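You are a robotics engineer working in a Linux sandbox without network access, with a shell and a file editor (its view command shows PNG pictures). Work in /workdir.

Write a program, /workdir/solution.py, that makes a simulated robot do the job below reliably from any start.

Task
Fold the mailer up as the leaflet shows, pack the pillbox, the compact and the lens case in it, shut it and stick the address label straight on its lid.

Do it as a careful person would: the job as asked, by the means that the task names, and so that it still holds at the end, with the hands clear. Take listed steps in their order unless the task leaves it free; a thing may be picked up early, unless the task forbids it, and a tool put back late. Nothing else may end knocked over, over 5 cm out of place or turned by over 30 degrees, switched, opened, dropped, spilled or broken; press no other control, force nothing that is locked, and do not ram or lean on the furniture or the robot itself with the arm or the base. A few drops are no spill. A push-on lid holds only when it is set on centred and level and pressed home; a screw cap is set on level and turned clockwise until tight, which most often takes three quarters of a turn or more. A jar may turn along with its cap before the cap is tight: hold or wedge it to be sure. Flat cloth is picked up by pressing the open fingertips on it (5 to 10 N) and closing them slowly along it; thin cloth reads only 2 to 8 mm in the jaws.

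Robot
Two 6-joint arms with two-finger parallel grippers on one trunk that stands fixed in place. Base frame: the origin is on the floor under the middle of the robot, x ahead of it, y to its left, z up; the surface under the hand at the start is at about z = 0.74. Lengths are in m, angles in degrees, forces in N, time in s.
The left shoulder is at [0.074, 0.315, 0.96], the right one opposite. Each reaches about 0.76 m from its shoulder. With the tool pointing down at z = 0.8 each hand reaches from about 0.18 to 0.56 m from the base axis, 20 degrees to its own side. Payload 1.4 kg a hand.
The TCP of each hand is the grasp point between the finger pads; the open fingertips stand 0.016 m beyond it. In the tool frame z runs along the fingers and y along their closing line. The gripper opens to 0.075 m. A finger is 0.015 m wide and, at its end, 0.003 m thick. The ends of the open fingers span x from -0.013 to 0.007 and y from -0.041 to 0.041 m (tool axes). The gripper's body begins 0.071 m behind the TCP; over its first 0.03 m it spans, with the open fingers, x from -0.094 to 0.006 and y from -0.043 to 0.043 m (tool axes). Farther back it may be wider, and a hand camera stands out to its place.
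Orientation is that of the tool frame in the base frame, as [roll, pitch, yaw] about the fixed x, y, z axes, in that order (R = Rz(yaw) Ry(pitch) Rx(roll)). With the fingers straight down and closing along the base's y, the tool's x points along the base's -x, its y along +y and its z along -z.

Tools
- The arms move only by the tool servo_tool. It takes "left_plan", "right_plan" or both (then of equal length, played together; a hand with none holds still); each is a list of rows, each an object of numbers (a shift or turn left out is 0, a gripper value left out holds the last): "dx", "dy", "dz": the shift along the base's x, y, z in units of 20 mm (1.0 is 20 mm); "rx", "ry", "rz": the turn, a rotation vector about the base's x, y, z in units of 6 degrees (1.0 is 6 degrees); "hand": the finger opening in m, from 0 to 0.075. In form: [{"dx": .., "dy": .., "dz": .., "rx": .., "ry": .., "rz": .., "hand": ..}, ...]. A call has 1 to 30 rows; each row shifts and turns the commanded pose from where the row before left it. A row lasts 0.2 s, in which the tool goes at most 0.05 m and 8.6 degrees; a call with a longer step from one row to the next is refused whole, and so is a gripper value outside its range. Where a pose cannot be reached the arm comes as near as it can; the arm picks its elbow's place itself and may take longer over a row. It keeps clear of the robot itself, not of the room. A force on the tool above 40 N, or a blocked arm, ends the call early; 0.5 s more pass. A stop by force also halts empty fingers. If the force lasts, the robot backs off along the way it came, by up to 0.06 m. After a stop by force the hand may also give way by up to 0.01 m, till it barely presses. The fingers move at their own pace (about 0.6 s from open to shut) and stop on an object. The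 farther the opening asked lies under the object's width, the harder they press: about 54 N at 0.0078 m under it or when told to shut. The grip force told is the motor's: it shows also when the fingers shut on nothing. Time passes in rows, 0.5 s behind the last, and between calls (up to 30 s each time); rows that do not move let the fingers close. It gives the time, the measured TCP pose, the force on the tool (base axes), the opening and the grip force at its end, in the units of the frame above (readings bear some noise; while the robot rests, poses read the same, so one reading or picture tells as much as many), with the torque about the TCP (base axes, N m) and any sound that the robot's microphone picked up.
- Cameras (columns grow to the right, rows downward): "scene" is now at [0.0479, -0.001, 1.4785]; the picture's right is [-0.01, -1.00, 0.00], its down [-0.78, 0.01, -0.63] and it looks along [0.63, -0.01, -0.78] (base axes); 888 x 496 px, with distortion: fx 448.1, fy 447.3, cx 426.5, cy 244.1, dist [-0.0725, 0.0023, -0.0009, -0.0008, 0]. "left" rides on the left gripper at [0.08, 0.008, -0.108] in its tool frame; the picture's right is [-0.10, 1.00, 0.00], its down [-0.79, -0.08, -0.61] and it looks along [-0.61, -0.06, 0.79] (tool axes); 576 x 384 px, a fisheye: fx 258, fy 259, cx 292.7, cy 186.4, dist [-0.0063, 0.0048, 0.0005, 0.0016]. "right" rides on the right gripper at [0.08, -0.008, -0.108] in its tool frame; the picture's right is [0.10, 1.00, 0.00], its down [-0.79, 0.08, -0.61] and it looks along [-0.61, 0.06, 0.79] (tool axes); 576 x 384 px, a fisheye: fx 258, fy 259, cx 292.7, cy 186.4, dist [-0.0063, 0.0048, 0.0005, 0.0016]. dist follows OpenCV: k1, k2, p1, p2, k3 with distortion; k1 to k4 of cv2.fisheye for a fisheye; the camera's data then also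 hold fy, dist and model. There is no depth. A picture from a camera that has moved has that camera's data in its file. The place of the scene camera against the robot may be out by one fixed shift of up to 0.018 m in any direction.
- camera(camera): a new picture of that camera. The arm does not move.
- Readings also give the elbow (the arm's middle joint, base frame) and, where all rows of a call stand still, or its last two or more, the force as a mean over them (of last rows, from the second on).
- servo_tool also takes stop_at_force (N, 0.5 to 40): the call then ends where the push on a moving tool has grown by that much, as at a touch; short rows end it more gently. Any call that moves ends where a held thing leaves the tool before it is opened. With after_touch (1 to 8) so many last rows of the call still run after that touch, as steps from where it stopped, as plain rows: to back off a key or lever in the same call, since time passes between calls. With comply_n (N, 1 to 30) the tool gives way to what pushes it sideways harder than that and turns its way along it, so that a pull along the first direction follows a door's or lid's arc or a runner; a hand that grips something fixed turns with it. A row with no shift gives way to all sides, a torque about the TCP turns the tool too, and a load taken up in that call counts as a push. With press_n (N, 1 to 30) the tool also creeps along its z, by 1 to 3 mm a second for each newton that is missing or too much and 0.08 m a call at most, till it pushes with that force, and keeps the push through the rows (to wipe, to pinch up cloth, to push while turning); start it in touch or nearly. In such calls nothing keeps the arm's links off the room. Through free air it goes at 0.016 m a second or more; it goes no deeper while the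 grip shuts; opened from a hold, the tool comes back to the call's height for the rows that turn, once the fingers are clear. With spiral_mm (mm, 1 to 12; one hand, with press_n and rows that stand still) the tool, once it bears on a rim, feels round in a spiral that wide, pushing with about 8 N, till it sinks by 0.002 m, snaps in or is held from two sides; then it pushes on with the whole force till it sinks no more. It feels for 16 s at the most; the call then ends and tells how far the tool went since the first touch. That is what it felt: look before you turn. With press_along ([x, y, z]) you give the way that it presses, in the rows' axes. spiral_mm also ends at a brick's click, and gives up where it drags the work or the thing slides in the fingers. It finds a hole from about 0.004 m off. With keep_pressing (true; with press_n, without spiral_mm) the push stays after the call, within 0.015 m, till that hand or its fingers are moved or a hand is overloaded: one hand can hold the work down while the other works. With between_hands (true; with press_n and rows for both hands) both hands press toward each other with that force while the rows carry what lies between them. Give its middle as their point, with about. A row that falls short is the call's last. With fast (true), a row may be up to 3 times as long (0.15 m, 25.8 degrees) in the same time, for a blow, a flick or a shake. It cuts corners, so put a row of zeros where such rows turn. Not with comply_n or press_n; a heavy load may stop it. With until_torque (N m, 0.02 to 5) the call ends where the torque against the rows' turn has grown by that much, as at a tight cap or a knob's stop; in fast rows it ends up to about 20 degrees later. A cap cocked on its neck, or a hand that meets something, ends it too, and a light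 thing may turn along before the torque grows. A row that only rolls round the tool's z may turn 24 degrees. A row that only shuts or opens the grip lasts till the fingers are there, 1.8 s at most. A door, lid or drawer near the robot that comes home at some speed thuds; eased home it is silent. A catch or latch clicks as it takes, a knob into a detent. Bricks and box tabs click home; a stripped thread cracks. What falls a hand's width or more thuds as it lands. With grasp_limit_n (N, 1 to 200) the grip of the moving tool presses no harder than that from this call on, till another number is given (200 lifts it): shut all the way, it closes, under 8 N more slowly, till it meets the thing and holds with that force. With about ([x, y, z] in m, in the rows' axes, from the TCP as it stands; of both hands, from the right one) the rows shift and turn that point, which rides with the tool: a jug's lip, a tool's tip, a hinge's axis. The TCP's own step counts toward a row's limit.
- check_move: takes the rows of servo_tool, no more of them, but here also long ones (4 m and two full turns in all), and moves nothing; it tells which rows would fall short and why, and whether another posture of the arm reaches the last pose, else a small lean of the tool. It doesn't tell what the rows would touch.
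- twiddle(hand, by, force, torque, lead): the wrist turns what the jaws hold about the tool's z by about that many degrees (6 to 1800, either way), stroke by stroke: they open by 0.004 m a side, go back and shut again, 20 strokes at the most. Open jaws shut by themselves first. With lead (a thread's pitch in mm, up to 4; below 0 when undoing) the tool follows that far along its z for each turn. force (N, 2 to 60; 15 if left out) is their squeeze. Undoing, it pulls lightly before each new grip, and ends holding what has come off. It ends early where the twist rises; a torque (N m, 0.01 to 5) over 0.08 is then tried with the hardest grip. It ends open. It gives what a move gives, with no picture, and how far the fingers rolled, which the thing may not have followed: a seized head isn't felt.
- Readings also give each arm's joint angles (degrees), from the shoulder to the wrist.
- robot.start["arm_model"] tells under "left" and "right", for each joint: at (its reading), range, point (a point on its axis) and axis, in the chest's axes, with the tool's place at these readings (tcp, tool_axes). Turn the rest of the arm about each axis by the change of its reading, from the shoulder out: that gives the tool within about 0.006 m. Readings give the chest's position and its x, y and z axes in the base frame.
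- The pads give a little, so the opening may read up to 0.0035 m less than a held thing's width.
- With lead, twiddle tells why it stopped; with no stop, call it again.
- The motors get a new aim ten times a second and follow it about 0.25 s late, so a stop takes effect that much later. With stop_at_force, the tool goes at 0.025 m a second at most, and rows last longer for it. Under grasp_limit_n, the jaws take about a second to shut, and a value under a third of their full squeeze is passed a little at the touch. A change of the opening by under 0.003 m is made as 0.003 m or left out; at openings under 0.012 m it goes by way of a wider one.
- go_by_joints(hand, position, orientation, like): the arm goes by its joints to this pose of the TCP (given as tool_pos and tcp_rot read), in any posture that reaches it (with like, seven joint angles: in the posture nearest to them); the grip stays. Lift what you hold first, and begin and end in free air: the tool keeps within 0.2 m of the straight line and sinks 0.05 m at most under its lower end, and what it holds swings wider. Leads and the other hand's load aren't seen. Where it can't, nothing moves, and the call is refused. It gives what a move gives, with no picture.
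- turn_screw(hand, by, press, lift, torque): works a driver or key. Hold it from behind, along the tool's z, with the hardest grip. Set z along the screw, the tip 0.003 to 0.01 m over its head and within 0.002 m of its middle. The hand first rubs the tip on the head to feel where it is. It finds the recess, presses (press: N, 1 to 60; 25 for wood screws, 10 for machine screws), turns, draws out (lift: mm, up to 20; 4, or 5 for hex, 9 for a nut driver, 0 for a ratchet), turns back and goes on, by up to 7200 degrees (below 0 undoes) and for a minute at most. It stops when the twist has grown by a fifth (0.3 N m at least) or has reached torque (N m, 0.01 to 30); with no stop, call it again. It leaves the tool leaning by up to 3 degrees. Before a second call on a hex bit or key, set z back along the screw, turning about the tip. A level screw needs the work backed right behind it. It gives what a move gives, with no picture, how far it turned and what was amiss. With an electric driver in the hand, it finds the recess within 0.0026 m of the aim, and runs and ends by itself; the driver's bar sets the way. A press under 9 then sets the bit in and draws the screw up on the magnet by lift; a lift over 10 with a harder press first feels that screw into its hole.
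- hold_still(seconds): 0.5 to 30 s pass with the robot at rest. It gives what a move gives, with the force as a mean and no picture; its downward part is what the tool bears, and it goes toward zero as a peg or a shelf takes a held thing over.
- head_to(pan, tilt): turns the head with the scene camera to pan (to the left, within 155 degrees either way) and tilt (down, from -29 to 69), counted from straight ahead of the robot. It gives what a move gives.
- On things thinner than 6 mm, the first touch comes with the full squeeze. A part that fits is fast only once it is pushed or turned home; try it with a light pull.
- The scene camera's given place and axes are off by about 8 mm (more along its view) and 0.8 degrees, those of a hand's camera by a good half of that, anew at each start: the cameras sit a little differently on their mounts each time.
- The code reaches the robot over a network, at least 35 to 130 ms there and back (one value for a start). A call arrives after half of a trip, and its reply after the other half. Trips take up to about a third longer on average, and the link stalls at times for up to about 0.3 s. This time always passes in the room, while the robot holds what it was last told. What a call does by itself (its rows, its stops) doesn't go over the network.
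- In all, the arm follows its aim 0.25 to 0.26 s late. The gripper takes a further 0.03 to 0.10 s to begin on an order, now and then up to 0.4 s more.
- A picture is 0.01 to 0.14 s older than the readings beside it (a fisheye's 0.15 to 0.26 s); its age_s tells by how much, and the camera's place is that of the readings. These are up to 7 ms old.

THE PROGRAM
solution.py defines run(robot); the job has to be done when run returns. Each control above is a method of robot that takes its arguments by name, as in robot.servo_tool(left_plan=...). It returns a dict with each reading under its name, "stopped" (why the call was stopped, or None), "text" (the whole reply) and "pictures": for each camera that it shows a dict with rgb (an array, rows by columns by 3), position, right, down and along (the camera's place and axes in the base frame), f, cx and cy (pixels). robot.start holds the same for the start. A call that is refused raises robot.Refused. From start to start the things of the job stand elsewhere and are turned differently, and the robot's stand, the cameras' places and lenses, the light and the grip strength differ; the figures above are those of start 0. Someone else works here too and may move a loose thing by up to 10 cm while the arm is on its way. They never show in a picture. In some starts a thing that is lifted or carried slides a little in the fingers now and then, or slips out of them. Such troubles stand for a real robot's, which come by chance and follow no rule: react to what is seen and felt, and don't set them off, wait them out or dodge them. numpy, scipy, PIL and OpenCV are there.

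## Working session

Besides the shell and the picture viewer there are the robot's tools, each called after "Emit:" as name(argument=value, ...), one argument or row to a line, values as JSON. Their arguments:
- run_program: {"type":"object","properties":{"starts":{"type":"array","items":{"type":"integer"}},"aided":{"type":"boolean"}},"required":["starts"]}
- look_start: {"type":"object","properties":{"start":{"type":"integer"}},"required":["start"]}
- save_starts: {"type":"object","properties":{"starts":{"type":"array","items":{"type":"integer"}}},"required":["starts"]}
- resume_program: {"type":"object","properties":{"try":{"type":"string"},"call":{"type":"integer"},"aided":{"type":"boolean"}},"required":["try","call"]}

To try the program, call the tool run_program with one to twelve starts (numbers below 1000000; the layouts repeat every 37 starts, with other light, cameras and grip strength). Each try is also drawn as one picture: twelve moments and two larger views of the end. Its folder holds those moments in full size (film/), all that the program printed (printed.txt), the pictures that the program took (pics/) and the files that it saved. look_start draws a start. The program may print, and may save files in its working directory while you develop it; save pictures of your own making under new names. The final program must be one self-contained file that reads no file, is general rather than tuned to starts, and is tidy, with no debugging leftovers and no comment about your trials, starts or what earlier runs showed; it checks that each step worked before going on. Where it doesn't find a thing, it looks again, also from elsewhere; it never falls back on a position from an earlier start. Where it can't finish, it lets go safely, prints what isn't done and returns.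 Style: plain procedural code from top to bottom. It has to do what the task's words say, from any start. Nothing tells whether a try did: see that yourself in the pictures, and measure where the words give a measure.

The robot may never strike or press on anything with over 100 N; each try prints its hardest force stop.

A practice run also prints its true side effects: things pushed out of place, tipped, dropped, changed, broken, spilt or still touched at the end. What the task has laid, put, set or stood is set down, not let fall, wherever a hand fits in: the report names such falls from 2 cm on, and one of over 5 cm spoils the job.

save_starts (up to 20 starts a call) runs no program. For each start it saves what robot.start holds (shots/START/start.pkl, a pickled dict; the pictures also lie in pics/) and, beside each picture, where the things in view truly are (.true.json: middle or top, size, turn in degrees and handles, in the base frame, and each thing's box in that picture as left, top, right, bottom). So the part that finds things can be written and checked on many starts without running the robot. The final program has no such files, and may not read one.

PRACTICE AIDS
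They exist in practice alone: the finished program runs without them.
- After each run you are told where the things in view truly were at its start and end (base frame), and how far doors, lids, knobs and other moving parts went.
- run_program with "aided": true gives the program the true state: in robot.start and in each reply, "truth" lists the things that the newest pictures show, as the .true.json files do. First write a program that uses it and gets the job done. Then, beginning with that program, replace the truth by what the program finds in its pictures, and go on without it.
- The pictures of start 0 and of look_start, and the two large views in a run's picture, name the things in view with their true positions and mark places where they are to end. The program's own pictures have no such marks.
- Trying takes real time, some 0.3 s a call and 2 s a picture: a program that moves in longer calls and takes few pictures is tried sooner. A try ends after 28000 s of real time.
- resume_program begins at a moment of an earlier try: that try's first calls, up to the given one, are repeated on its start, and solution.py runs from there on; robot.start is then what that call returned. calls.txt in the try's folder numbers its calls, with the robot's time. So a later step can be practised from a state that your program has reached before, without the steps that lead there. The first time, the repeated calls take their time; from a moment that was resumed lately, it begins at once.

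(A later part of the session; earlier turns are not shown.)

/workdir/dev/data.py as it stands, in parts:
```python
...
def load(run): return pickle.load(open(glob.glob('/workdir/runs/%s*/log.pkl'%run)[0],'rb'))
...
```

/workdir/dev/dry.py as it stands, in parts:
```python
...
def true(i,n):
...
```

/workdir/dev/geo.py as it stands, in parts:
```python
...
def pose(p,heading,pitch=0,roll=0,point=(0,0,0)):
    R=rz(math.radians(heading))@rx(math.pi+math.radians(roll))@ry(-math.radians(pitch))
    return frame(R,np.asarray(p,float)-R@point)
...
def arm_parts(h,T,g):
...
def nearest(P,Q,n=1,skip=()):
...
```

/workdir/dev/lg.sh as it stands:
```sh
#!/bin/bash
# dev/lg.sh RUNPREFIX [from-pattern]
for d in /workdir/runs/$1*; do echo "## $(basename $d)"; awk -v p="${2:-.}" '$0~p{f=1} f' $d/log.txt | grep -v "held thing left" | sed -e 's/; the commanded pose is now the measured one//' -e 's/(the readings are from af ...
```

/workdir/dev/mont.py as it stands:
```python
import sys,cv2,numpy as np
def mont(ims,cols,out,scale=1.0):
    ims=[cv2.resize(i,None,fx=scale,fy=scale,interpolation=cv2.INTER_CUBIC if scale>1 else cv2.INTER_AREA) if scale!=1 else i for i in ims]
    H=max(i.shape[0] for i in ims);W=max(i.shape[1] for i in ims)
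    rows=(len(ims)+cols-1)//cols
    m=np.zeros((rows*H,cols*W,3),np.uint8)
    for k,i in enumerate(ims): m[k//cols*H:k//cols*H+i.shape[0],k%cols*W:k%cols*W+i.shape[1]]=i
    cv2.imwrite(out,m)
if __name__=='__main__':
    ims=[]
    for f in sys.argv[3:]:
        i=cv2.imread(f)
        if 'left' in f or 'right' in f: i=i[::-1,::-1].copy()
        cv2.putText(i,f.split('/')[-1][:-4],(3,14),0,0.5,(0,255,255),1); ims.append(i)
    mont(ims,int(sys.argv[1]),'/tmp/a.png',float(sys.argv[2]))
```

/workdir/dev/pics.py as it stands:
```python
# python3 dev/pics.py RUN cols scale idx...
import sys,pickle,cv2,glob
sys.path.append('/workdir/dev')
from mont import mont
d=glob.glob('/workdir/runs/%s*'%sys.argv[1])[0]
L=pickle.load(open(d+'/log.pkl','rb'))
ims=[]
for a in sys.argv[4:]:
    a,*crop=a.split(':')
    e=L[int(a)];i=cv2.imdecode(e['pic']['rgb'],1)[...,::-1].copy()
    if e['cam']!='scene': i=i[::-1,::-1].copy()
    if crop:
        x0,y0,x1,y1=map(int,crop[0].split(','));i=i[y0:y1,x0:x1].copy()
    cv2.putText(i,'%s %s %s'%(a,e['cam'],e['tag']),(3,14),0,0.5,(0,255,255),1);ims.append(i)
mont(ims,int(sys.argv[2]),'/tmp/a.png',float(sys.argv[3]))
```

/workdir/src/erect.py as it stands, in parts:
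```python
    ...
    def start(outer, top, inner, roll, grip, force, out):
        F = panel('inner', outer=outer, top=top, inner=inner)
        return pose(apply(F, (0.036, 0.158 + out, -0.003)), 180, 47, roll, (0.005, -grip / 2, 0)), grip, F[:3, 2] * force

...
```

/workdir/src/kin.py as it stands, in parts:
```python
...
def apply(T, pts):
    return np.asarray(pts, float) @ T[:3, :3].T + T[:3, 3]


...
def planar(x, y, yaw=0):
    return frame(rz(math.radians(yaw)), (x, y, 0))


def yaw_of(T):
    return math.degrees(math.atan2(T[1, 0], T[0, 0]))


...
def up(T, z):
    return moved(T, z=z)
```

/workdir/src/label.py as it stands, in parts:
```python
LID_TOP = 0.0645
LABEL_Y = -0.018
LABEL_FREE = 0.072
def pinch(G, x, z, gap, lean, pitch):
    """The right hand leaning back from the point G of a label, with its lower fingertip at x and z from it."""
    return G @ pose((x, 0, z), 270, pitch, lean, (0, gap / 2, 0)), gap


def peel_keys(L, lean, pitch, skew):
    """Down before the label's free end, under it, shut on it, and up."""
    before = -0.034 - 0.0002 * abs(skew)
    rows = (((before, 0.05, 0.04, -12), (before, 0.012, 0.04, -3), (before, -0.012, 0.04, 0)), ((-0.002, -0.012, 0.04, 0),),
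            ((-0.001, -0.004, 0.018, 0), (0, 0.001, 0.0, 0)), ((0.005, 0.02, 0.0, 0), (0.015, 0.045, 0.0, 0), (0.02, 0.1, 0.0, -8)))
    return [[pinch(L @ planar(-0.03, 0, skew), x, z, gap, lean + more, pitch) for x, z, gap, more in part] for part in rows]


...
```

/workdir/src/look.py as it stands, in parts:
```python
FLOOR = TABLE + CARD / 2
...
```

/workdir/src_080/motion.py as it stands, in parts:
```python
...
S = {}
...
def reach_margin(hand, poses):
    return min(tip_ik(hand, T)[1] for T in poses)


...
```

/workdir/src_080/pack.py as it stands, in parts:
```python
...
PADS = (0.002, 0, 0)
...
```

```bash
cd /workdir && cat src/kin.py src/cam.py dev/sl.py; cat dev/reach.py | head -60
```

```text
import contextlib
import itertools
import math
import re
from functools import partial
import numpy as np
import cv2
from scipy.optimize import least_squares
from scipy.spatial import cKDTree
from scipy.spatial.transform import Rotation as Rot

TABLE = 0.74
SIDE = {'left': 1.0, 'right': -1.0}
Q_LOW = np.radians([-148, -88, 2, -88, -88, -118])
Q_HIGH = np.radians([148, 118, 175, 88, 88, 118])


def rx(a):
    c, s = math.cos(a), math.sin(a)
    return np.array([[1, 0, 0], [0, c, -s], [0, s, c]])


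def ry(a):
    c, s = math.cos(a), math.sin(a)
    return np.array([[c, 0, s], [0, 1, 0], [-s, 0, c]])


def rz(a):
    c, s = math.cos(a), math.sin(a)
    return np.array([[c, -s, 0], [s, c, 0], [0, 0, 1]])


def frame(R=None, p=(0, 0, 0)):
    T = np.eye(4)
    if R is not None:
        T[:3, :3] = R
    T[:3, 3] = p
    return T


def inv(T):
    return frame(T[:3, :3].T, -T[:3, :3].T @ T[:3, 3])


def apply(T, pts):
    return np.asarray(pts, float) @ T[:3, :3].T + T[:3, 3]


def rotvec(R):
    return cv2.Rodrigues(np.ascontiguousarray(R))[0].ravel()


def rotmat(v):
    return cv2.Rodrigues(np.asarray(v, float).reshape(3, 1))[0]


def unit(v):
    v = np.asarray(v, float)
    return v / np.linalg.norm(v)


def links(hand, q):
    """Frames of the six joints and of the TCP."""
    out = []
    T = frame(None, (0.06, 0.3 * SIDE[hand], 0.96))
    steps = ((rz, (0, 0, 0)), (ry, (0.02, 0, 0)), (ry, (0, 0, 0.264)), (ry, (-0.06, 0, 0.245)),
             (rx, (0, 0, 0.074)), (rz, (0, 0, 0)))
    for (turn, shift), a in zip(steps, q):
        T = T @ frame(turn(a), shift)
        out.append(T)
    out.append(T @ frame(None, (0.044, 0, 0.1663)))
    return out


def fk(hand, q):
    return links(hand, q)[-1]


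def ik(hand, T):
    """Joint angles for a TCP pose, and the margin (rad) to the nearest limit; below 0 if out of reach."""
    R = T[:3, :3]
    w = T[:3, 3] - R @ (0.044, 0, 0.1663) - (0.06, 0.3 * SIDE[hand], 0.96)
    q1 = math.atan2(w[1], w[0])
    M = rz(-q1) @ R
    q5 = math.asin(max(-1.0, min(1.0, -M[1, 2])))
    pitch = math.atan2(M[0, 2], M[2, 2])
    if pitch < -0.5:
        pitch += 2 * math.pi
    q6 = math.atan2(M[1, 0], M[1, 1])
    r = math.hypot(w[0], w[1]) - 0.02 - 0.074 * math.sin(pitch)
    z = w[2] - 0.074 * math.cos(pitch)
    a, b, bend = 0.264, math.hypot(0.06, 0.245), math.atan2(0.06, 0.245)
    c = (r * r + z * z - a * a - b * b) / (2 * a * b)
    e = math.acos(max(-1.0, min(1.0, c)))
    q2 = math.atan2(r, z) - math.atan2(b * math.sin(e), a + b * math.cos(e))
    q3 = e + bend
    q = np.array([q1, q2, q3, pitch - q2 - q3, q5, q6])
    margin = min(np.min(q - Q_LOW), np.min(Q_HIGH - q), e - 0.2 if c < 1 else -0.2 - 3 * (c - 1))
    return q, margin


def read_pose(reply, hand):
    R = Rot.from_euler('xyz', reply[hand + '_tcp_rot'], degrees=True).as_matrix()
    return frame(R, reply[hand + '_tool_pos'])


def read_joints(reply, hand):
    a = reply[hand + '_joint angles']
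    s = -SIDE[hand]
    return np.radians([s * a[0], a[1], a[3], a[4], s * (a[5] - 90), s * a[6]])


def blend(A, B, s):
    R = rotmat(rotvec(B[:3, :3] @ A[:3, :3].T) * s) @ A[:3, :3]
    return frame(R, A[:3, 3] + s * (B[:3, 3] - A[:3, 3]))


def row_between(A, B):
    d = (B[:3, 3] - A[:3, 3]) / 0.02
    w = np.degrees(rotvec(B[:3, :3] @ A[:3, :3].T)) / 6
    return dict(zip(('dx', 'dy', 'dz', 'rx', 'ry', 'rz'), map(float, np.r_[d, w])))


def pose(p, heading, pitch=0, roll=0, point=(0, 0, 0)):
    """A hand pose with its point at p. heading: where the camera's side faces; the wrist leans to that side by
    pitch and to the tool's +y by roll (degrees)."""
    R = rz(math.radians(heading)) @ rx(math.radians(180 + roll)) @ ry(-math.radians(pitch))
    return frame(R, np.asarray(p, float) - R @ point)


def planar(x, y, yaw=0):
    return frame(rz(math.radians(yaw)), (x, y, 0))


def yaw_of(T):
    return math.degrees(math.atan2(T[1, 0], T[0, 0]))


def moved(T, x=0.0, y=0.0, z=0.0):
    return frame(None, (x, y, z)) @ T


def up(T, z):
    return moved(T, z=z)


def cam_pose(pic):
    R = np.array([pic['right'], pic['down'], pic['along']], float).T
    u, _, vt = np.linalg.svd(R)
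    return frame(u @ vt, pic['position'])


def lens(pic, P):
    """Pixels of points that are given in the camera's axes."""
    P = np.asarray(P, float)
    k = pic['dist']
    if pic['model'] == 'fisheye':
        r = np.hypot(P[..., 0], P[..., 1]) + 1e-9
        t = np.arctan2(r, P[..., 2])
        t2 = t * t
        d = t * (1 + t2 * (k[0] + t2 * (k[1] + t2 * (k[2] + t2 * k[3])))) / r
        x, y = P[..., 0] * d, P[..., 1] * d
    else:
        z = np.maximum(P[..., 2], 1e-3)
        a, b = P[..., 0] / z, P[..., 1] / z
        r2 = np.minimum(a * a + b * b, 3.0)
        d = 1 + r2 * (k[0] + r2 * (k[1] + r2 * k[4]))
        x = a * d + 2 * k[2] * a * b + k[3] * (r2 + 2 * a * a)
        y = b * d + k[2] * (r2 + 2 * b * b) + 2 * k[3] * a * b
    return np.stack([pic['f'] * x + pic['cx'], pic['fy'] * y + pic['cy']], -1)


def project(pic, C, pts):
    return lens(pic, apply(inv(C), pts))


def rays(pic, uv):
    """Unit directions, in the camera's axes, of pixels."""
    K = np.array([[pic['f'], 0, pic['cx']], [0, pic['fy'], pic['cy']], [0, 0, 1]])
    uv = np.asarray(uv, float).reshape(-1, 1, 2)
    D = np.asarray(pic['dist'], float)
    if pic['model'] == 'fisheye':
        xy = cv2.fisheye.undistortPoints(uv, K, D)
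    else:
        xy = cv2.undistortPoints(uv, K, D)
    d = np.c_[xy.reshape(-1, 2), np.ones(len(xy))]
    return d / np.linalg.norm(d, axis=1, keepdims=True)


def on_plane(pic, C, uv, z):
    d = rays(pic, uv) @ C[:3, :3].T
    return C[:3, 3] + d * ((z - C[2, 3]) / d[:, 2:])


def sample(img, uv):
    uv = np.asarray(uv, np.float32)
    return cv2.remap(img, uv[..., 0], uv[..., 1], cv2.INTER_LINEAR, borderMode=cv2.BORDER_CONSTANT)
# dev only: load the src modules
import sys,pickle,json,glob,time
sys.path.append('/workdir/dev')
from mont import mont
ORDER=['kin','cam','model','tips','motion','flat','card','things','look','erect','pack','shut','label','main']
import os
for _f in ORDER:
    if os.path.exists(f'/workdir/src/{_f}.py'): exec(compile(open(f'/workdir/src/{_f}.py').read(),f'/workdir/src/{_f}.py','exec'))
np.set_printoptions(precision=1,suppress=True,linewidth=200)
LAY=pickle.load(open('/workdir/dev/lay.pkl','rb'))
def note(*a): pass
class R: pass
def start(i):
    r=R();r.start=pickle.load(open('/workdir/shots/%d/start.pkl'%i,'rb'));begin(r);return r.start['pictures']['scene']
_LOGS={}
def getlog(run):
    if run not in _LOGS: _LOGS[run]=pickle.load(open(glob.glob('/workdir/runs/%s*'%run)[0]+'/log.pkl','rb'))
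    return _LOGS[run]
def entry(run,k):
    e=getlog(run)[k]
    S.clear();S.update(pickle.loads(pickle.dumps(e['S'])));S['reply']=e['r']
    pic=dict(e['pic'],rgb=cv2.imdecode(e['pic']['rgb'],1))
    return e,pic
def truth_of(e,name):
    for t in e['truth'] or []:
        if t['name']==name:
            T=frame(rz(math.radians(t['yaw']+90*(name in('mailer','address label')))),t['centre']);T[:3,3]+=e['shift'];return T
def draw_edges(pic,C,B,angles,scale=3,crop=(330,170,620,400)):
    im=cv2.resize(pic['rgb'],None,fx=scale,fy=scale,interpolation=cv2.INTER_CUBIC)
    P=card_edges(angles,apply(inv(B),C[:3,3]))[0]
    for u in project(pic,C,apply(B,P)): cv2.circle(im,tuple(np.round((u+0.5)*scale-0.5).astype(int)),1,(255,0,0),-1)
    x0,y0,x1,y1=[c*scale for c in crop];return im[y0:y1,x0:x1]
__name__='x'
exec(open('/workdir/dev/dry.py').read())
def run_steps(x,y,yaw,first='lifting the right side',skip=('packing',)):
    start(0);ROWS.clear()
    S.update(box=up(planar(x,y,yaw),FLOOR),angles={'back':62,'front':90},place=(x,y))
    for n in ('board','label',*PACKING): WORLD[n]=true(0,n)
    park('left','right');on=False;fail={}
    for name,step,_ in job():
        on|=name==first
        if not on or name.startswith(skip): continue
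        STEP[0]=name
        try: step()
        except Failed as e:
            fail[name]=-1
            if 'ears' in name: S['angles'].update({name.split()[2]+' '+w+' ear':88 for w in ('back','front')})
            for h in SIDE: S[h]['want']=tip_ik(h,pose((0.3,0.4*SIDE[h],1.03),180,25))[0]
    return {**margins(),**fail}
if len(sys.argv)>1 and sys.argv[1]=='map':
  for x in (0.37,0.39,0.41,0.43,0.45,0.47):
    W={}
    for y in (-0.07,0,0.07):
        for yaw in (-6,6):
            for k,v in run_steps(x,y,yaw).items(): W[k]=min(W.get(k,9),v)
    if x==0.37: print([k for k in W])
    print(x,['%.2f'%v for v in W.values()])
def detail(x,y,yaw,first='lifting the right side',skip=('packing',)):
    """worst row per step, without failing"""
    global tip_ik
    real=tip_ik
    tip_ik=lambda h,T:(real(h,T)[0],max(real(h,T)[1],0) if inspect.stack()[1].function=='move' else real(h,T)[1])
    run_steps(x,y,yaw,first,skip);tip_ik=real
    W={}
    for name,hands,moving,B,A in ROWS:
        for h in moving:
            q=hands[h][0];m=np.r_[np.minimum(q-Q_LOW,Q_HIGH-q),q[2]-0.44]
            if m.min()<W.get(name,(9,))[0]:
                T=mirror(h,inv(B)@to_tip(fk(h,q)))
                W[name]=(m.min(),h,int(m.argmin())+1,np.degrees(q),T[:3,3]*1000,(x,y,yaw))
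    return W
if len(sys.argv)>1 and sys.argv[1]=='detail':
  for x in map(float,sys.argv[2:]):
    W={}
    for y in (-0.07,0,0.07):
        for yaw in (-6,6):
            for k,v in detail(x,y,yaw).items():
                if v[0]<W.get(k,(9,))[0]: W[k]=v
    print(x)
    for k,v in W.items():
        if v[0]<0.1 and not ('right' in k and 'left' not in k and ('ear' in k or 'wing' in k)): print('  ',k,'%.2f'%v[0],*v[1:])
```

View /workdir/start0/pics/000_scene.png

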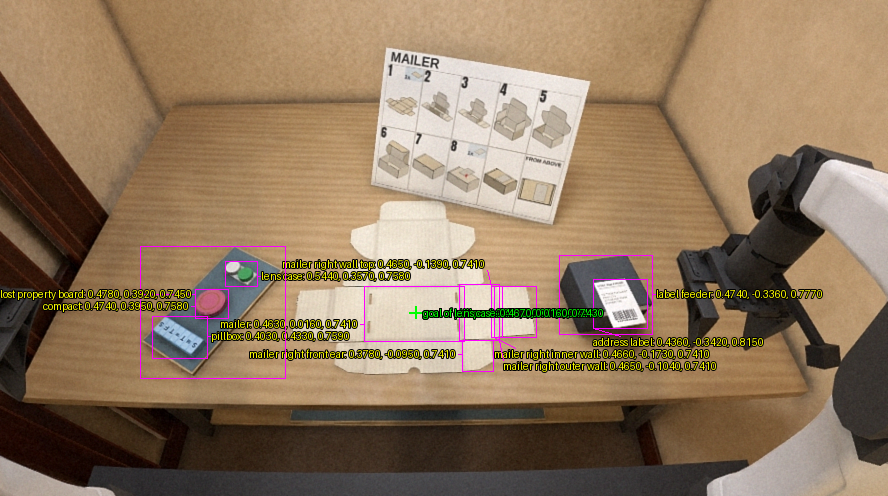

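```bash
cd /workdir && python3 - <<'E'
import json
t=json.load(open('shots/0/pics/000_scene.true.json'))
for x in (t if isinstance(t,list) else t.get('things',t)): 
    if 'now' not in x: print(x)
E
ls runs/082_start39; tail -20 runs/082_start39/printed.txt | cut -c1-400
```

```text
{'name': 'mailer', 'centre': [0.463, 0.016, 0.741], 'size': [0.176, 0.113, 0.003], 'yaw': -89.0, 'tilt': 0, 'foot_top_z': [0.74, 0.743], 'box': [364, 286, 464, 341]}
{'name': 'pillbox', 'centre': [0.403, 0.433, 0.759], 'size': [0.098, 0.032, 0.018], 'yaw': 62.0, 'tilt': 0, 'foot_top_z': [0.75, 0.768], 'box': [152, 316, 207, 358]}
{'name': 'mailer inside', 'top': [0.467, 0.016, 0.743], 'size': [0.132, 0.086], 'yaw': -89.0}
{'name': 'compact', 'centre': [0.474, 0.395, 0.758], 'size': [0.056, 0.056, 0.017], 'yaw': 62.0, 'tilt': 0, 'foot_top_z': [0.75, 0.767], 'box': [195, 289, 228, 318]}
{'name': 'lens case', 'centre': [0.544, 0.357, 0.758], 'size': [0.062, 0.03, 0.017], 'yaw': 62.0, 'tilt': 0, 'foot_top_z': [0.75, 0.767], 'box': [225, 261, 257, 286]}
{'name': 'address label', 'centre': [0.436, -0.342, 0.815], 'size': [0.06, 0.09, 0.0], 'yaw': -82.0, 'tilt': 0, 'foot_top_z': [0.814, 0.816], 'box': [593, 279, 647, 328]}
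{'name': 'label feeder', 'centre': [0.474, -0.336, 0.777], 'size': [0.12, 0.118, 0.075], 'yaw': -82.0, 'tilt': 0, 'foot_top_z': [0.74, 0.815], 'box': [559, 255, 652, 334]}
{'name': 'lost property board', 'centre': [0.478, 0.392, 0.745], 'size': [0.13, 0.25, 0.01], 'yaw': 62.0, 'tilt': 0, 'foot_top_z': [0.74, 0.75], 'box': [140, 246, 285, 378]}
calls.txt
film
film.png
log.pkl
log.txt
pics
printed.txt
solution.py
state_514.pkl
state_547.pkl
state_649.pkl
state_694.pkl
Stopped at sticking the label on: an arm could not get where it had to.
Not done: sticking the label on.
```

```bash
cd /workdir && cat > /tmp/s1.py <<'E'
import sys
exec(open('/workdir/dev/clear.py').read())
start(0)
def layk(pitch,skew,lean,gap=0.012,x=0):
    a,s=math.radians(3),math.radians(skew)
    length = LABEL_FREE * math.cos(s) + 0.03 * abs(math.sin(s))
    chord = length * (1 - 0.07 * (1 - 3 / 49) ** 2)
    G = S['box'] @ up(planar(0.047 - LABEL_FREE, LABEL_Y, skew), LID_TOP)
    return pinch(G, x+length - chord * math.cos(a), length * math.sin(a), gap, lean, pitch)[0]
for i in (19,24):
    print(i,LAY[i]['address label']['centre'],LAY[i]['address label']['yaw'])
for y in (-0.07,):
  S['box']=up(planar(0.41,y),FLOOR)
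  for pitch,skew,lean in ((0,-40,45),(0,-40,58),(10,-40,58),(20,-40,55),(30,-40,50),(-10,0,45),(-10,0,55),(-18,-10,55)):
    R=layk(pitch,skew,lean)
    PR=arm_parts('right',R,0.012)[0]
    res=[]
    for hd,pi,ro,px,py in itertools.product((30,50,70,90),(40,52,60),(-16,0,16),(0.036,),(-0.015,0.005)):
        T=S['box']@pose((px,py,LID_TOP+0.001),hd,pi,ro,PADS)
        m=reach_margin('left',[T])
        if m<0.06: continue
        res.append((round(nearest(arm_parts('left',T,0)[0],PR)[0][0],1),hd,pi,ro,px,py,round(m,2)))
    print((pitch,skew,lean),'reach %.2f'%reach_margin('right',[R,layk(pitch,skew,lean,x=-0.045)]),sorted(res)[::-1][:3])
E
time python3 /tmp/s1.py; sed -n '/def arm_parts/,/^def draw/p' dev/geo.py | head -50
```

```text
19 [0.367, -0.476, 0.815] -68.0
24 [0.337, -0.492, 0.815] -73.0
(0, -40, 45) reach 0.61 [(2.0, 90, 40, 16, 0.036, -0.015, 0.36), (0.0, 90, 60, 16, 0.036, 0.005, np.float64(0.56)), (0.0, 90, 60, 16, 0.036, -0.015, np.float64(0.58))]
(0, -40, 58) reach 0.48 [(17.9, 90, 40, 16, 0.036, -0.015, 0.36), (14.5, 70, 52, 0, 0.036, -0.015, 0.64), (14.5, 70, 40, 0, 0.036, -0.015, 0.48)]
(10, -40, 58) reach 0.51 [(28.9, 70, 60, 0, 0.036, -0.015, np.float64(0.52)), (28.5, 90, 40, 16, 0.036, -0.015, 0.36), (28.2, 70, 52, 0, 0.036, -0.015, 0.64)]
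(20, -40, 55) reach 0.57 [(41.8, 90, 60, 16, 0.036, 0.005, np.float64(0.56)), (41.3, 90, 52, 16, 0.036, 0.005, np.float64(0.66)), (41.0, 90, 40, 16, 0.036, 0.005, 0.48)]
(30, -40, 50) reach 0.69 [(55.6, 90, 60, 16, 0.036, 0.005, np.float64(0.56)), (54.6, 90, 52, 16, 0.036, 0.005, np.float64(0.66)), (53.1, 90, 40, 16, 0.036, 0.005, 0.48)]
(-10, 0, 45) reach 0.78 [(41.0, 70, 60, 0, 0.036, -0.015, np.float64(0.52)), (40.9, 90, 40, 16, 0.036, 0.005, 0.48), (40.8, 70, 60, 0, 0.036, 0.005, np.float64(0.51))]
(-10, 0, 55) reach 0.61 [(48.8, 90, 40, 16, 0.036, 0.005, 0.48), (48.6, 70, 60, 0, 0.036, 0.005, np.float64(0.51)), (48.3, 90, 52, 16, 0.036, 0.005, np.float64(0.66))]
(-18, -10, 55) reach 0.54 [(36.4, 90, 40, 16, 0.036, -0.015, 0.36), (32.1, 70, 60, 0, 0.036, -0.015, np.float64(0.52)), (32.0, 90, 40, 16, 0.036, 0.005, 0.48)]
def arm_parts(h,T,g):
    q,m=tip_ik(h,T);L=links(h,q)
    P={k:apply(T,v) for k,v in hand_parts(g).items()}
    P['j5']=apply(L[4],cyl((-0.04,0,0),(0.033,0,0),0.031))
    P['m5']=apply(L[3],boxv((-0.092,-0.03,0.035),(-0.035,0.03,0.104)))
    P['l4']=apply(L[3],np.r_[boxv((-0.03,-0.03,-0.02),(0.02,0.03,0.025)),boxv((-0.07,-0.03,0.035),(-0.035,0.03,0.04))])
    P['j4']=apply(L[3],cyl((0,-0.04,0),(0,0.04,0),0.035))
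    P['fore']=apply(L[2],cyl((-0.06,0,0.02),(-0.06,0,0.245),0.036))
    P['upper']=apply(L[1],cyl((0,0,0),(0,0,0.264),0.045))
    return P,q,m
def card_parts(B,angles):
    F=panel_frames(angles)
    return {n:apply(B@F[n],[(x,y,z) for x,y in v[3] for z in (-0.0015,0.0015)]) for n,v in PANELS.items()}
def gjk(A,Bv):
    """distance between two convex hulls (0 if they overlap), Frank-Wolfe with exact line search"""
    v=A.mean(0)-Bv.mean(0);lo=0
    for _ in range(60):
        w=A[np.argmin(A@v)]-Bv[np.argmax(Bv@v)];n=np.linalg.norm(v)
        if n<1e-4: return 0.0
        lo=max(lo,w@v/n)
        if n-lo<4e-4: break
        d=w-v;v=v+d*min(1,-(v@d)/(d@d))
    return (lo+np.linalg.norm(v))/2 if lo>0 else 0.0
def nearest(P,Q,n=1,skip=()):
    out=[]
    sp={k:(v.mean(0),np.linalg.norm(v-v.mean(0),axis=1).max()) for k,v in P.items()}
    sq={k:(v.mean(0),np.linalg.norm(v-v.mean(0),axis=1).max()) for k,v in Q.items()}
    c=sorted((np.linalg.norm(sp[a][0]-sq[b][0])-sp[a][1]-sq[b][1],a,b) for a in P for b in Q if a not in skip and b not in skip)
    for lo,a,b in c:
        if len(out)>=n and lo>out[n-1][0]/1000: break
        out.append((round(float(gjk(P[a],Q[b]))*1000,1),a,b));out.sort()
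    return out[:n]
def draw(groups,eye,at,size=(480,360),f=900,tag=''):
real	0m7.097s
user	0m7.173s
sys	0m0.084s
```

```bash
cd /workdir && cat > /tmp/s2.py <<'E'
exec(open('/tmp/s1.py').read().split('for i in (19,24)')[0])
for i in (19,24,5,9):
    L=true(i,'label');S['box']=up(planar(0.41,-0.06),FLOOR)
    TL=S['box']@pose((0.036,-0.012,LID_TOP+0.001),70,52,0,PADS);PL=arm_parts('left',TL,0)[0]
    print(i,L[:2,3]*1000,yaw_of(L))
    for way in itertools.product((45,38,31,24),(-18,-10,0,10,20),(0,-10,-20,-30,-40,-50)):
        poses=[T for part in peel_keys(L,*way) for T,_ in part]
        wr=np.array([apply(T,(-0.044,0,-0.182))[:2] for T in poses])
        m=reach_margin('right',poses)
        if m>0.03 and np.linalg.norm(wr-(0.06,-0.3),axis=1).min()>0.16 and (i in (19,24) or way[0]==45):
            print('  ',way,'%.2f'%m,[round(nearest(PL,arm_parts('right',layk(way[1],way[2],l),0.012)[0])[0][0]) for l in (45,58)])
E
python3 /tmp/s2.py
```

```text
19 [ 367. -476.] 22.0
   (45, -18, -20) 0.04 [4, 18]
   (45, -18, -30) 0.05 [0, 0]
   (45, -18, -40) 0.11 [0, 0]
   (45, -18, -50) 0.21 [0, 0]
   (45, -10, -30) 0.07 [0, 14]
   (45, -10, -40) 0.09 [0, 0]
   (45, -10, -50) 0.15 [0, 0]
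   (45, 0, -30) 0.03 [10, 27]
   (45, 0, -40) 0.10 [0, 13]
   (45, 0, -50) 0.10 [0, 0]
   (45, 10, -40) 0.13 [9, 28]
   (45, 10, -50) 0.10 [0, 15]
   (45, 20, -50) 0.16 [11, 30]
   (38, -18, -20) 0.04 [4, 18]
   (38, -18, -30) 0.15 [0, 0]
   (38, -18, -40) 0.22 [0, 0]
   (38, -18, -50) 0.32 [0, 0]
   (38, -10, -30) 0.18 [0, 14]
   (38, -10, -40) 0.20 [0, 0]
   (38, -10, -50) 0.26 [0, 0]
   (38, 0, -30) 0.04 [10, 27]
   (38, 0, -40) 0.22 [0, 13]
   (38, 0, -50) 0.22 [0, 0]
   (38, 10, -40) 0.13 [9, 28]
   (38, 10, -50) 0.23 [0, 15]
   (38, 20, -50) 0.24 [11, 30]
   (31, -18, -20) 0.04 [4, 18]
   (31, -18, -30) 0.26 [0, 0]
   (31, -18, -40) 0.33 [0, 0]
   (31, -18, -50) 0.43 [0, 0]
   (31, -10, -30) 0.18 [0, 14]
   (31, -10, -40) 0.32 [0, 0]
   (31, -10, -50) 0.38 [0, 0]
   (31, 0, -30) 0.05 [10, 27]
   (31, 0, -40) 0.29 [0, 13]
   (31, 0, -50) 0.35 [0, 0]
   (31, 10, -40) 0.14 [9, 28]
   (31, 10, -50) 0.36 [0, 15]
   (31, 20, -50) 0.24 [11, 30]
   (24, -18, -20) 0.05 [4, 18]
   (24, -18, -30) 0.28 [0, 0]
   (24, -18, -40) 0.45 [0, 0]
   (24, -18, -50) 0.55 [0, 0]
   (24, -10, -30) 0.19 [0, 14]
   (24, -10, -40) 0.42 [0, 0]
   (24, -10, -50) 0.50 [0, 0]
   (24, 0, -30) 0.06 [10, 27]
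   (24, 0, -40) 0.30 [0, 13]
   (24, 0, -50) 0.48 [0, 0]
   (24, 10, -40) 0.16 [9, 28]
   (24, 10, -50) 0.40 [0, 15]
   (24, 20, -50) 0.25 [11, 30]
24 [ 337. -492.] 17.000000000000004
   (45, -18, -40) 0.05 [0, 0]
   (45, -18, -50) 0.16 [0, 0]
   (45, -10, -50) 0.09 [0, 0]
   (45, 10, -40) 0.10 [9, 28]
   (45, 20, -50) 0.10 [11, 30]
   (38, -18, -20) 0.05 [4, 18]
   (38, -18, -30) 0.09 [0, 0]
   (38, -18, -40) 0.16 [0, 0]
   (38, -18, -50) 0.26 [0, 0]
   (38, -10, -30) 0.12 [0, 14]
   (38, -10, -40) 0.14 [0, 0]
   (38, -10, -50) 0.20 [0, 0]
   (38, 0, -40) 0.16 [0, 13]
   (38, 0, -50) 0.16 [0, 0]
   (38, 10, -40) 0.12 [9, 28]
   (38, 10, -50) 0.17 [0, 15]
   (38, 20, -50) 0.22 [11, 30]
   (31, -18, -20) 0.05 [4, 18]
   (31, -18, -30) 0.20 [0, 0]
   (31, -18, -40) 0.27 [0, 0]
   (31, -18, -50) 0.37 [0, 0]
   (31, -10, -30) 0.19 [0, 14]
   (31, -10, -40) 0.26 [0, 0]
   (31, -10, -50) 0.32 [0, 0]
   (31, 0, -30) 0.04 [10, 27]
   (31, 0, -40) 0.28 [0, 13]
   (31, 0, -50) 0.29 [0, 0]
   (31, 10, -40) 0.13 [9, 28]
   (31, 10, -50) 0.30 [0, 15]
   (31, 20, -50) 0.23 [11, 30]
   (24, -18, -20) 0.06 [4, 18]
   (24, -18, -30) 0.30 [0, 0]
   (24, -18, -40) 0.39 [0, 0]
   (24, -18, -50) 0.48 [0, 0]
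   (24, -10, -30) 0.20 [0, 14]
   (24, -10, -40) 0.38 [0, 0]
   (24, -10, -50) 0.44 [0, 0]
   (24, 0, -30) 0.06 [10, 27]
   (24, 0, -40) 0.30 [0, 13]
   (24, 0, -50) 0.42 [0, 0]
   (24, 10, -40) 0.15 [9, 28]
   (24, 10, -50) 0.40 [0, 15]
   (24, 20, -50) 0.24 [11, 30]
5 [ 376. -458.] 8.0
   (45, -18, -10) 0.03 [22, 34]
   (45, -18, -20) 0.09 [4, 18]
   (45, -18, -30) 0.18 [0, 0]
   (45, -18, -40) 0.31 [0, 0]
   (45, -18, -50) 0.47 [0, 0]
   (45, -10, -10) 0.06 [29, 43]
   (45, -10, -20) 0.07 [14, 29]
   (45, -10, -30) 0.12 [0, 14]
   (45, -10, -40) 0.22 [0, 0]
   (45, -10, -50) 0.35 [0, 0]
   (45, 0, -20) 0.09 [24, 40]
   (45, 0, -30) 0.08 [10, 27]
   (45, 0, -40) 0.13 [0, 13]
   (45, 0, -50) 0.22 [0, 0]
   (45, 10, -20) 0.08 [33, 44]
   (45, 10, -30) 0.10 [22, 40]
   (45, 10, -40) 0.08 [9, 28]
   (45, 10, -50) 0.12 [0, 15]
   (45, 20, -30) 0.16 [33, 46]
   (45, 20, -40) 0.08 [23, 41]
   (45, 20, -50) 0.06 [11, 30]
9 [ 395. -475.] 8.0
   (45, -18, -10) 0.13 [22, 34]
   (45, -18, -20) 0.17 [4, 18]
   (45, -18, -30) 0.26 [0, 0]
   (45, -18, -40) 0.38 [0, 0]
   (45, -18, -50) 0.54 [0, 0]
   (45, -10, -10) 0.12 [29, 43]
   (45, -10, -20) 0.16 [14, 29]
   (45, -10, -30) 0.21 [0, 14]
   (45, -10, -40) 0.29 [0, 0]
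   (45, -10, -50) 0.42 [0, 0]
   (45, 0, -20) 0.18 [24, 40]
   (45, 0, -30) 0.18 [10, 27]
   (45, 0, -40) 0.21 [0, 13]
   (45, 0, -50) 0.29 [0, 0]
   (45, 10, -20) 0.08 [33, 44]
   (45, 10, -30) 0.19 [22, 40]
   (45, 10, -40) 0.17 [9, 28]
   (45, 10, -50) 0.20 [0, 15]
   (45, 20, -30) 0.18 [33, 46]
   (45, 20, -40) 0.18 [23, 41]
   (45, 20, -50) 0.15 [11, 30]
```

```bash
cd /workdir && dev/lg.sh 082 "sticking" 150 | head -50; grep -l "label" runs/0[5-7]*/log.txt 2>/dev/null | tail; grep -l "pressed" runs/*/printed.txt runs/*/log.txt 2>/dev/null | tail
```

```text
## 082_start39
694/1251 ===== sticking the label on 07:23:40
696/1252 look 24 q 0.62/0.62 err [-3.  -1.9] 1
697/1252 spot label 2.37 [ 478. -360.  815.] 16 err [ 1.6 -2.7] 1
699/1256   pic 26 right  | lid=91 tuck=88
699/1256 hover label 2.06 [-4. -4.  0.] 0.0 err [-2.4 -6.7] 1
700/1256 CHECK every row is in reach
700/1256 pinch (45, -10, 0)
707/1267   pic 27 right under |
710/1274   pic 28 right peeled |
710/1274 peeled 0.0003
712/1278 look 29 q 0.28/0.19 
717/1283   pic 30 scene over |
719/1291 SAID left hand out of reach, approached as far as the arm can: row 10 (row 10: the arm would meet the other arm; short by 0.004 m and 0.0 deg
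719/1291 TROUBLE an arm could not get where it had to
720/1291   pic 31 scene trouble |
723/1294 SAID right hand out of reach, approached as far as the arm can: row 1 (row 1: the arm would meet the other arm; short by 0.011 m and 2.0 degr
724/1294   pic 32 scene end |
724/1294 END 07:25:05
runs/060_start0/log.txt
runs/067_start0/log.txt
runs/073_start37/log.txt
runs/073_start38/log.txt
runs/073_start39/log.txt
runs/073_start40/log.txt
runs/043_start0/log.txt
runs/044_start0/log.txt
runs/045_start0/log.txt
runs/046_start0/log.txt
runs/051_start0/log.txt
runs/052_start0/log.txt
runs/062_start0/log.txt
runs/071_start0/log.txt
```

```bash
cd /workdir && python3 dev/pics.py 082 3 1.0 26 27 28 29:290,150,866,496 30:290,150,866,496 32:290,150,866,496; tail -30 runs/071_start0/log.txt | cut -c1-170; ls runs/071_start0 runs/072* | head -30
```

```text
1041 lay right at [  6.6 -18.7 111.5] off [ 0.5 -0.7  3.1] rot [ 0.1 -0.2 -0.3] bias [0. 0. 0. 0. 0. 0.] g 0.0003
1041   pic 3 left lay 47 | 
1041   pic 4 right lay 47 | 
1041 >> lay 47 [0.442, -0.023, 0.835] -91.0 43 [0.804, 0.866] 0.0003 [0.9, -0.1, 4.3]
1043 lay right at [  0.3 -19.4 104.7] off [ 0.4 -1.4  3.3] rot [-0.  -0.1 -0.2] bias [0. 0. 0. 0. 0. 0.] g 0.0003
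1044 lay right at [ -4.4 -18.6  94.6] off [ 0.9 -0.6  1.9] rot [ 0.1 -0.1 -0.3] bias [0. 0. 0. 0. 0. 0.] g 0.0003
1044   pic 5 left lay 28 | 
1044   pic 6 right lay 28 | 
1044 >> lay 28 [0.436, -0.023, 0.827] -91.0 27 [0.805, 0.849] 0.0003 [0.9, -0.2, 4.2]
1046 lay right at [ -7.8 -18.9  84.9] off [ 0.6 -0.9  1.9] rot [-0.  -0.1 -0.3] bias [0. 0. 0. 0. 0. 0.] g 0.0003
1047 lay right at [ -9.4 -18.8  75.4] off [ 0.1 -0.8  2.6] rot [-0.1  0.  -0.4] bias [0. 0. 0. 0. 0. 0.] g 0.0003
1048 lay right at [ -9.1 -18.6  72.7] off [ 0.1 -0.6  5. ] rot [ 0.2 -0.3 -0.4] bias [0. 0. 0. 0. 0. 0.] g 0.0003
1048   pic 7 left lay 3 |  ([0.418, -0.003, 0.741], 0.0, 0)
1048   pic 8 right lay 3 | rfe=90
1048 >> lay 3 [0.434, -0.023, 0.816] -91.0 0 [0.806, 0.827] 0.0003 [-2.5, -2.2, 5.6]
1054   pic 9 left pressed | l=91 tf=88
1054   pic 10 right pressed | 
1054 >> pressed [0.434, -0.023, 0.814] -91.0 2 [0.804, 0.825] 0.0003 [-1.0, -2.1, 4.0]
1056 MARK laid 1055.7
1057   pic 11 left opened | 
1057   pic 12 right opened | 
1057 >> opened [0.434, -0.023, 0.814] -91.0 2 [0.804, 0.824] 0.0115 [-1.7, -1.4, -3.9]
1059   pic 13 left 20 | 
1059   pic 14 right 20 | 
1059 >> 20 [0.431, -0.023, 0.807] -91.0 2 [0.804, 0.81] 0.0115 [5.1, 7.6, -3.5]
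1061   pic 15 left 45 | 
1061   pic 16 right 45 | 
1061 >> 45 [0.43, -0.023, 0.805] -91.0 2 [0.804, 0.807] 0.0115 [4.1, 7.2, -4.1]
1062 SAID right hand out of reach, approached as far as the arm can: row 3 (row 3: the arm would meet the other arm; short by 0.015 m and 4.0 degrees)
1062 FAILED right hand out of reach, approached as far as the arm can: r
runs/071_start0:
calls.txt
film
film.png
log.pkl
log.txt
pics
printed.txt
solution.py
state_laid.pkl

runs/072_start1:
film
film.png
log.pkl
pics
printed.txt
solution.py

runs/072_start2:
calls.txt
film
film.png
log.pkl
log.txt
pics
printed.txt
solution.py

runs/072_start3:
```

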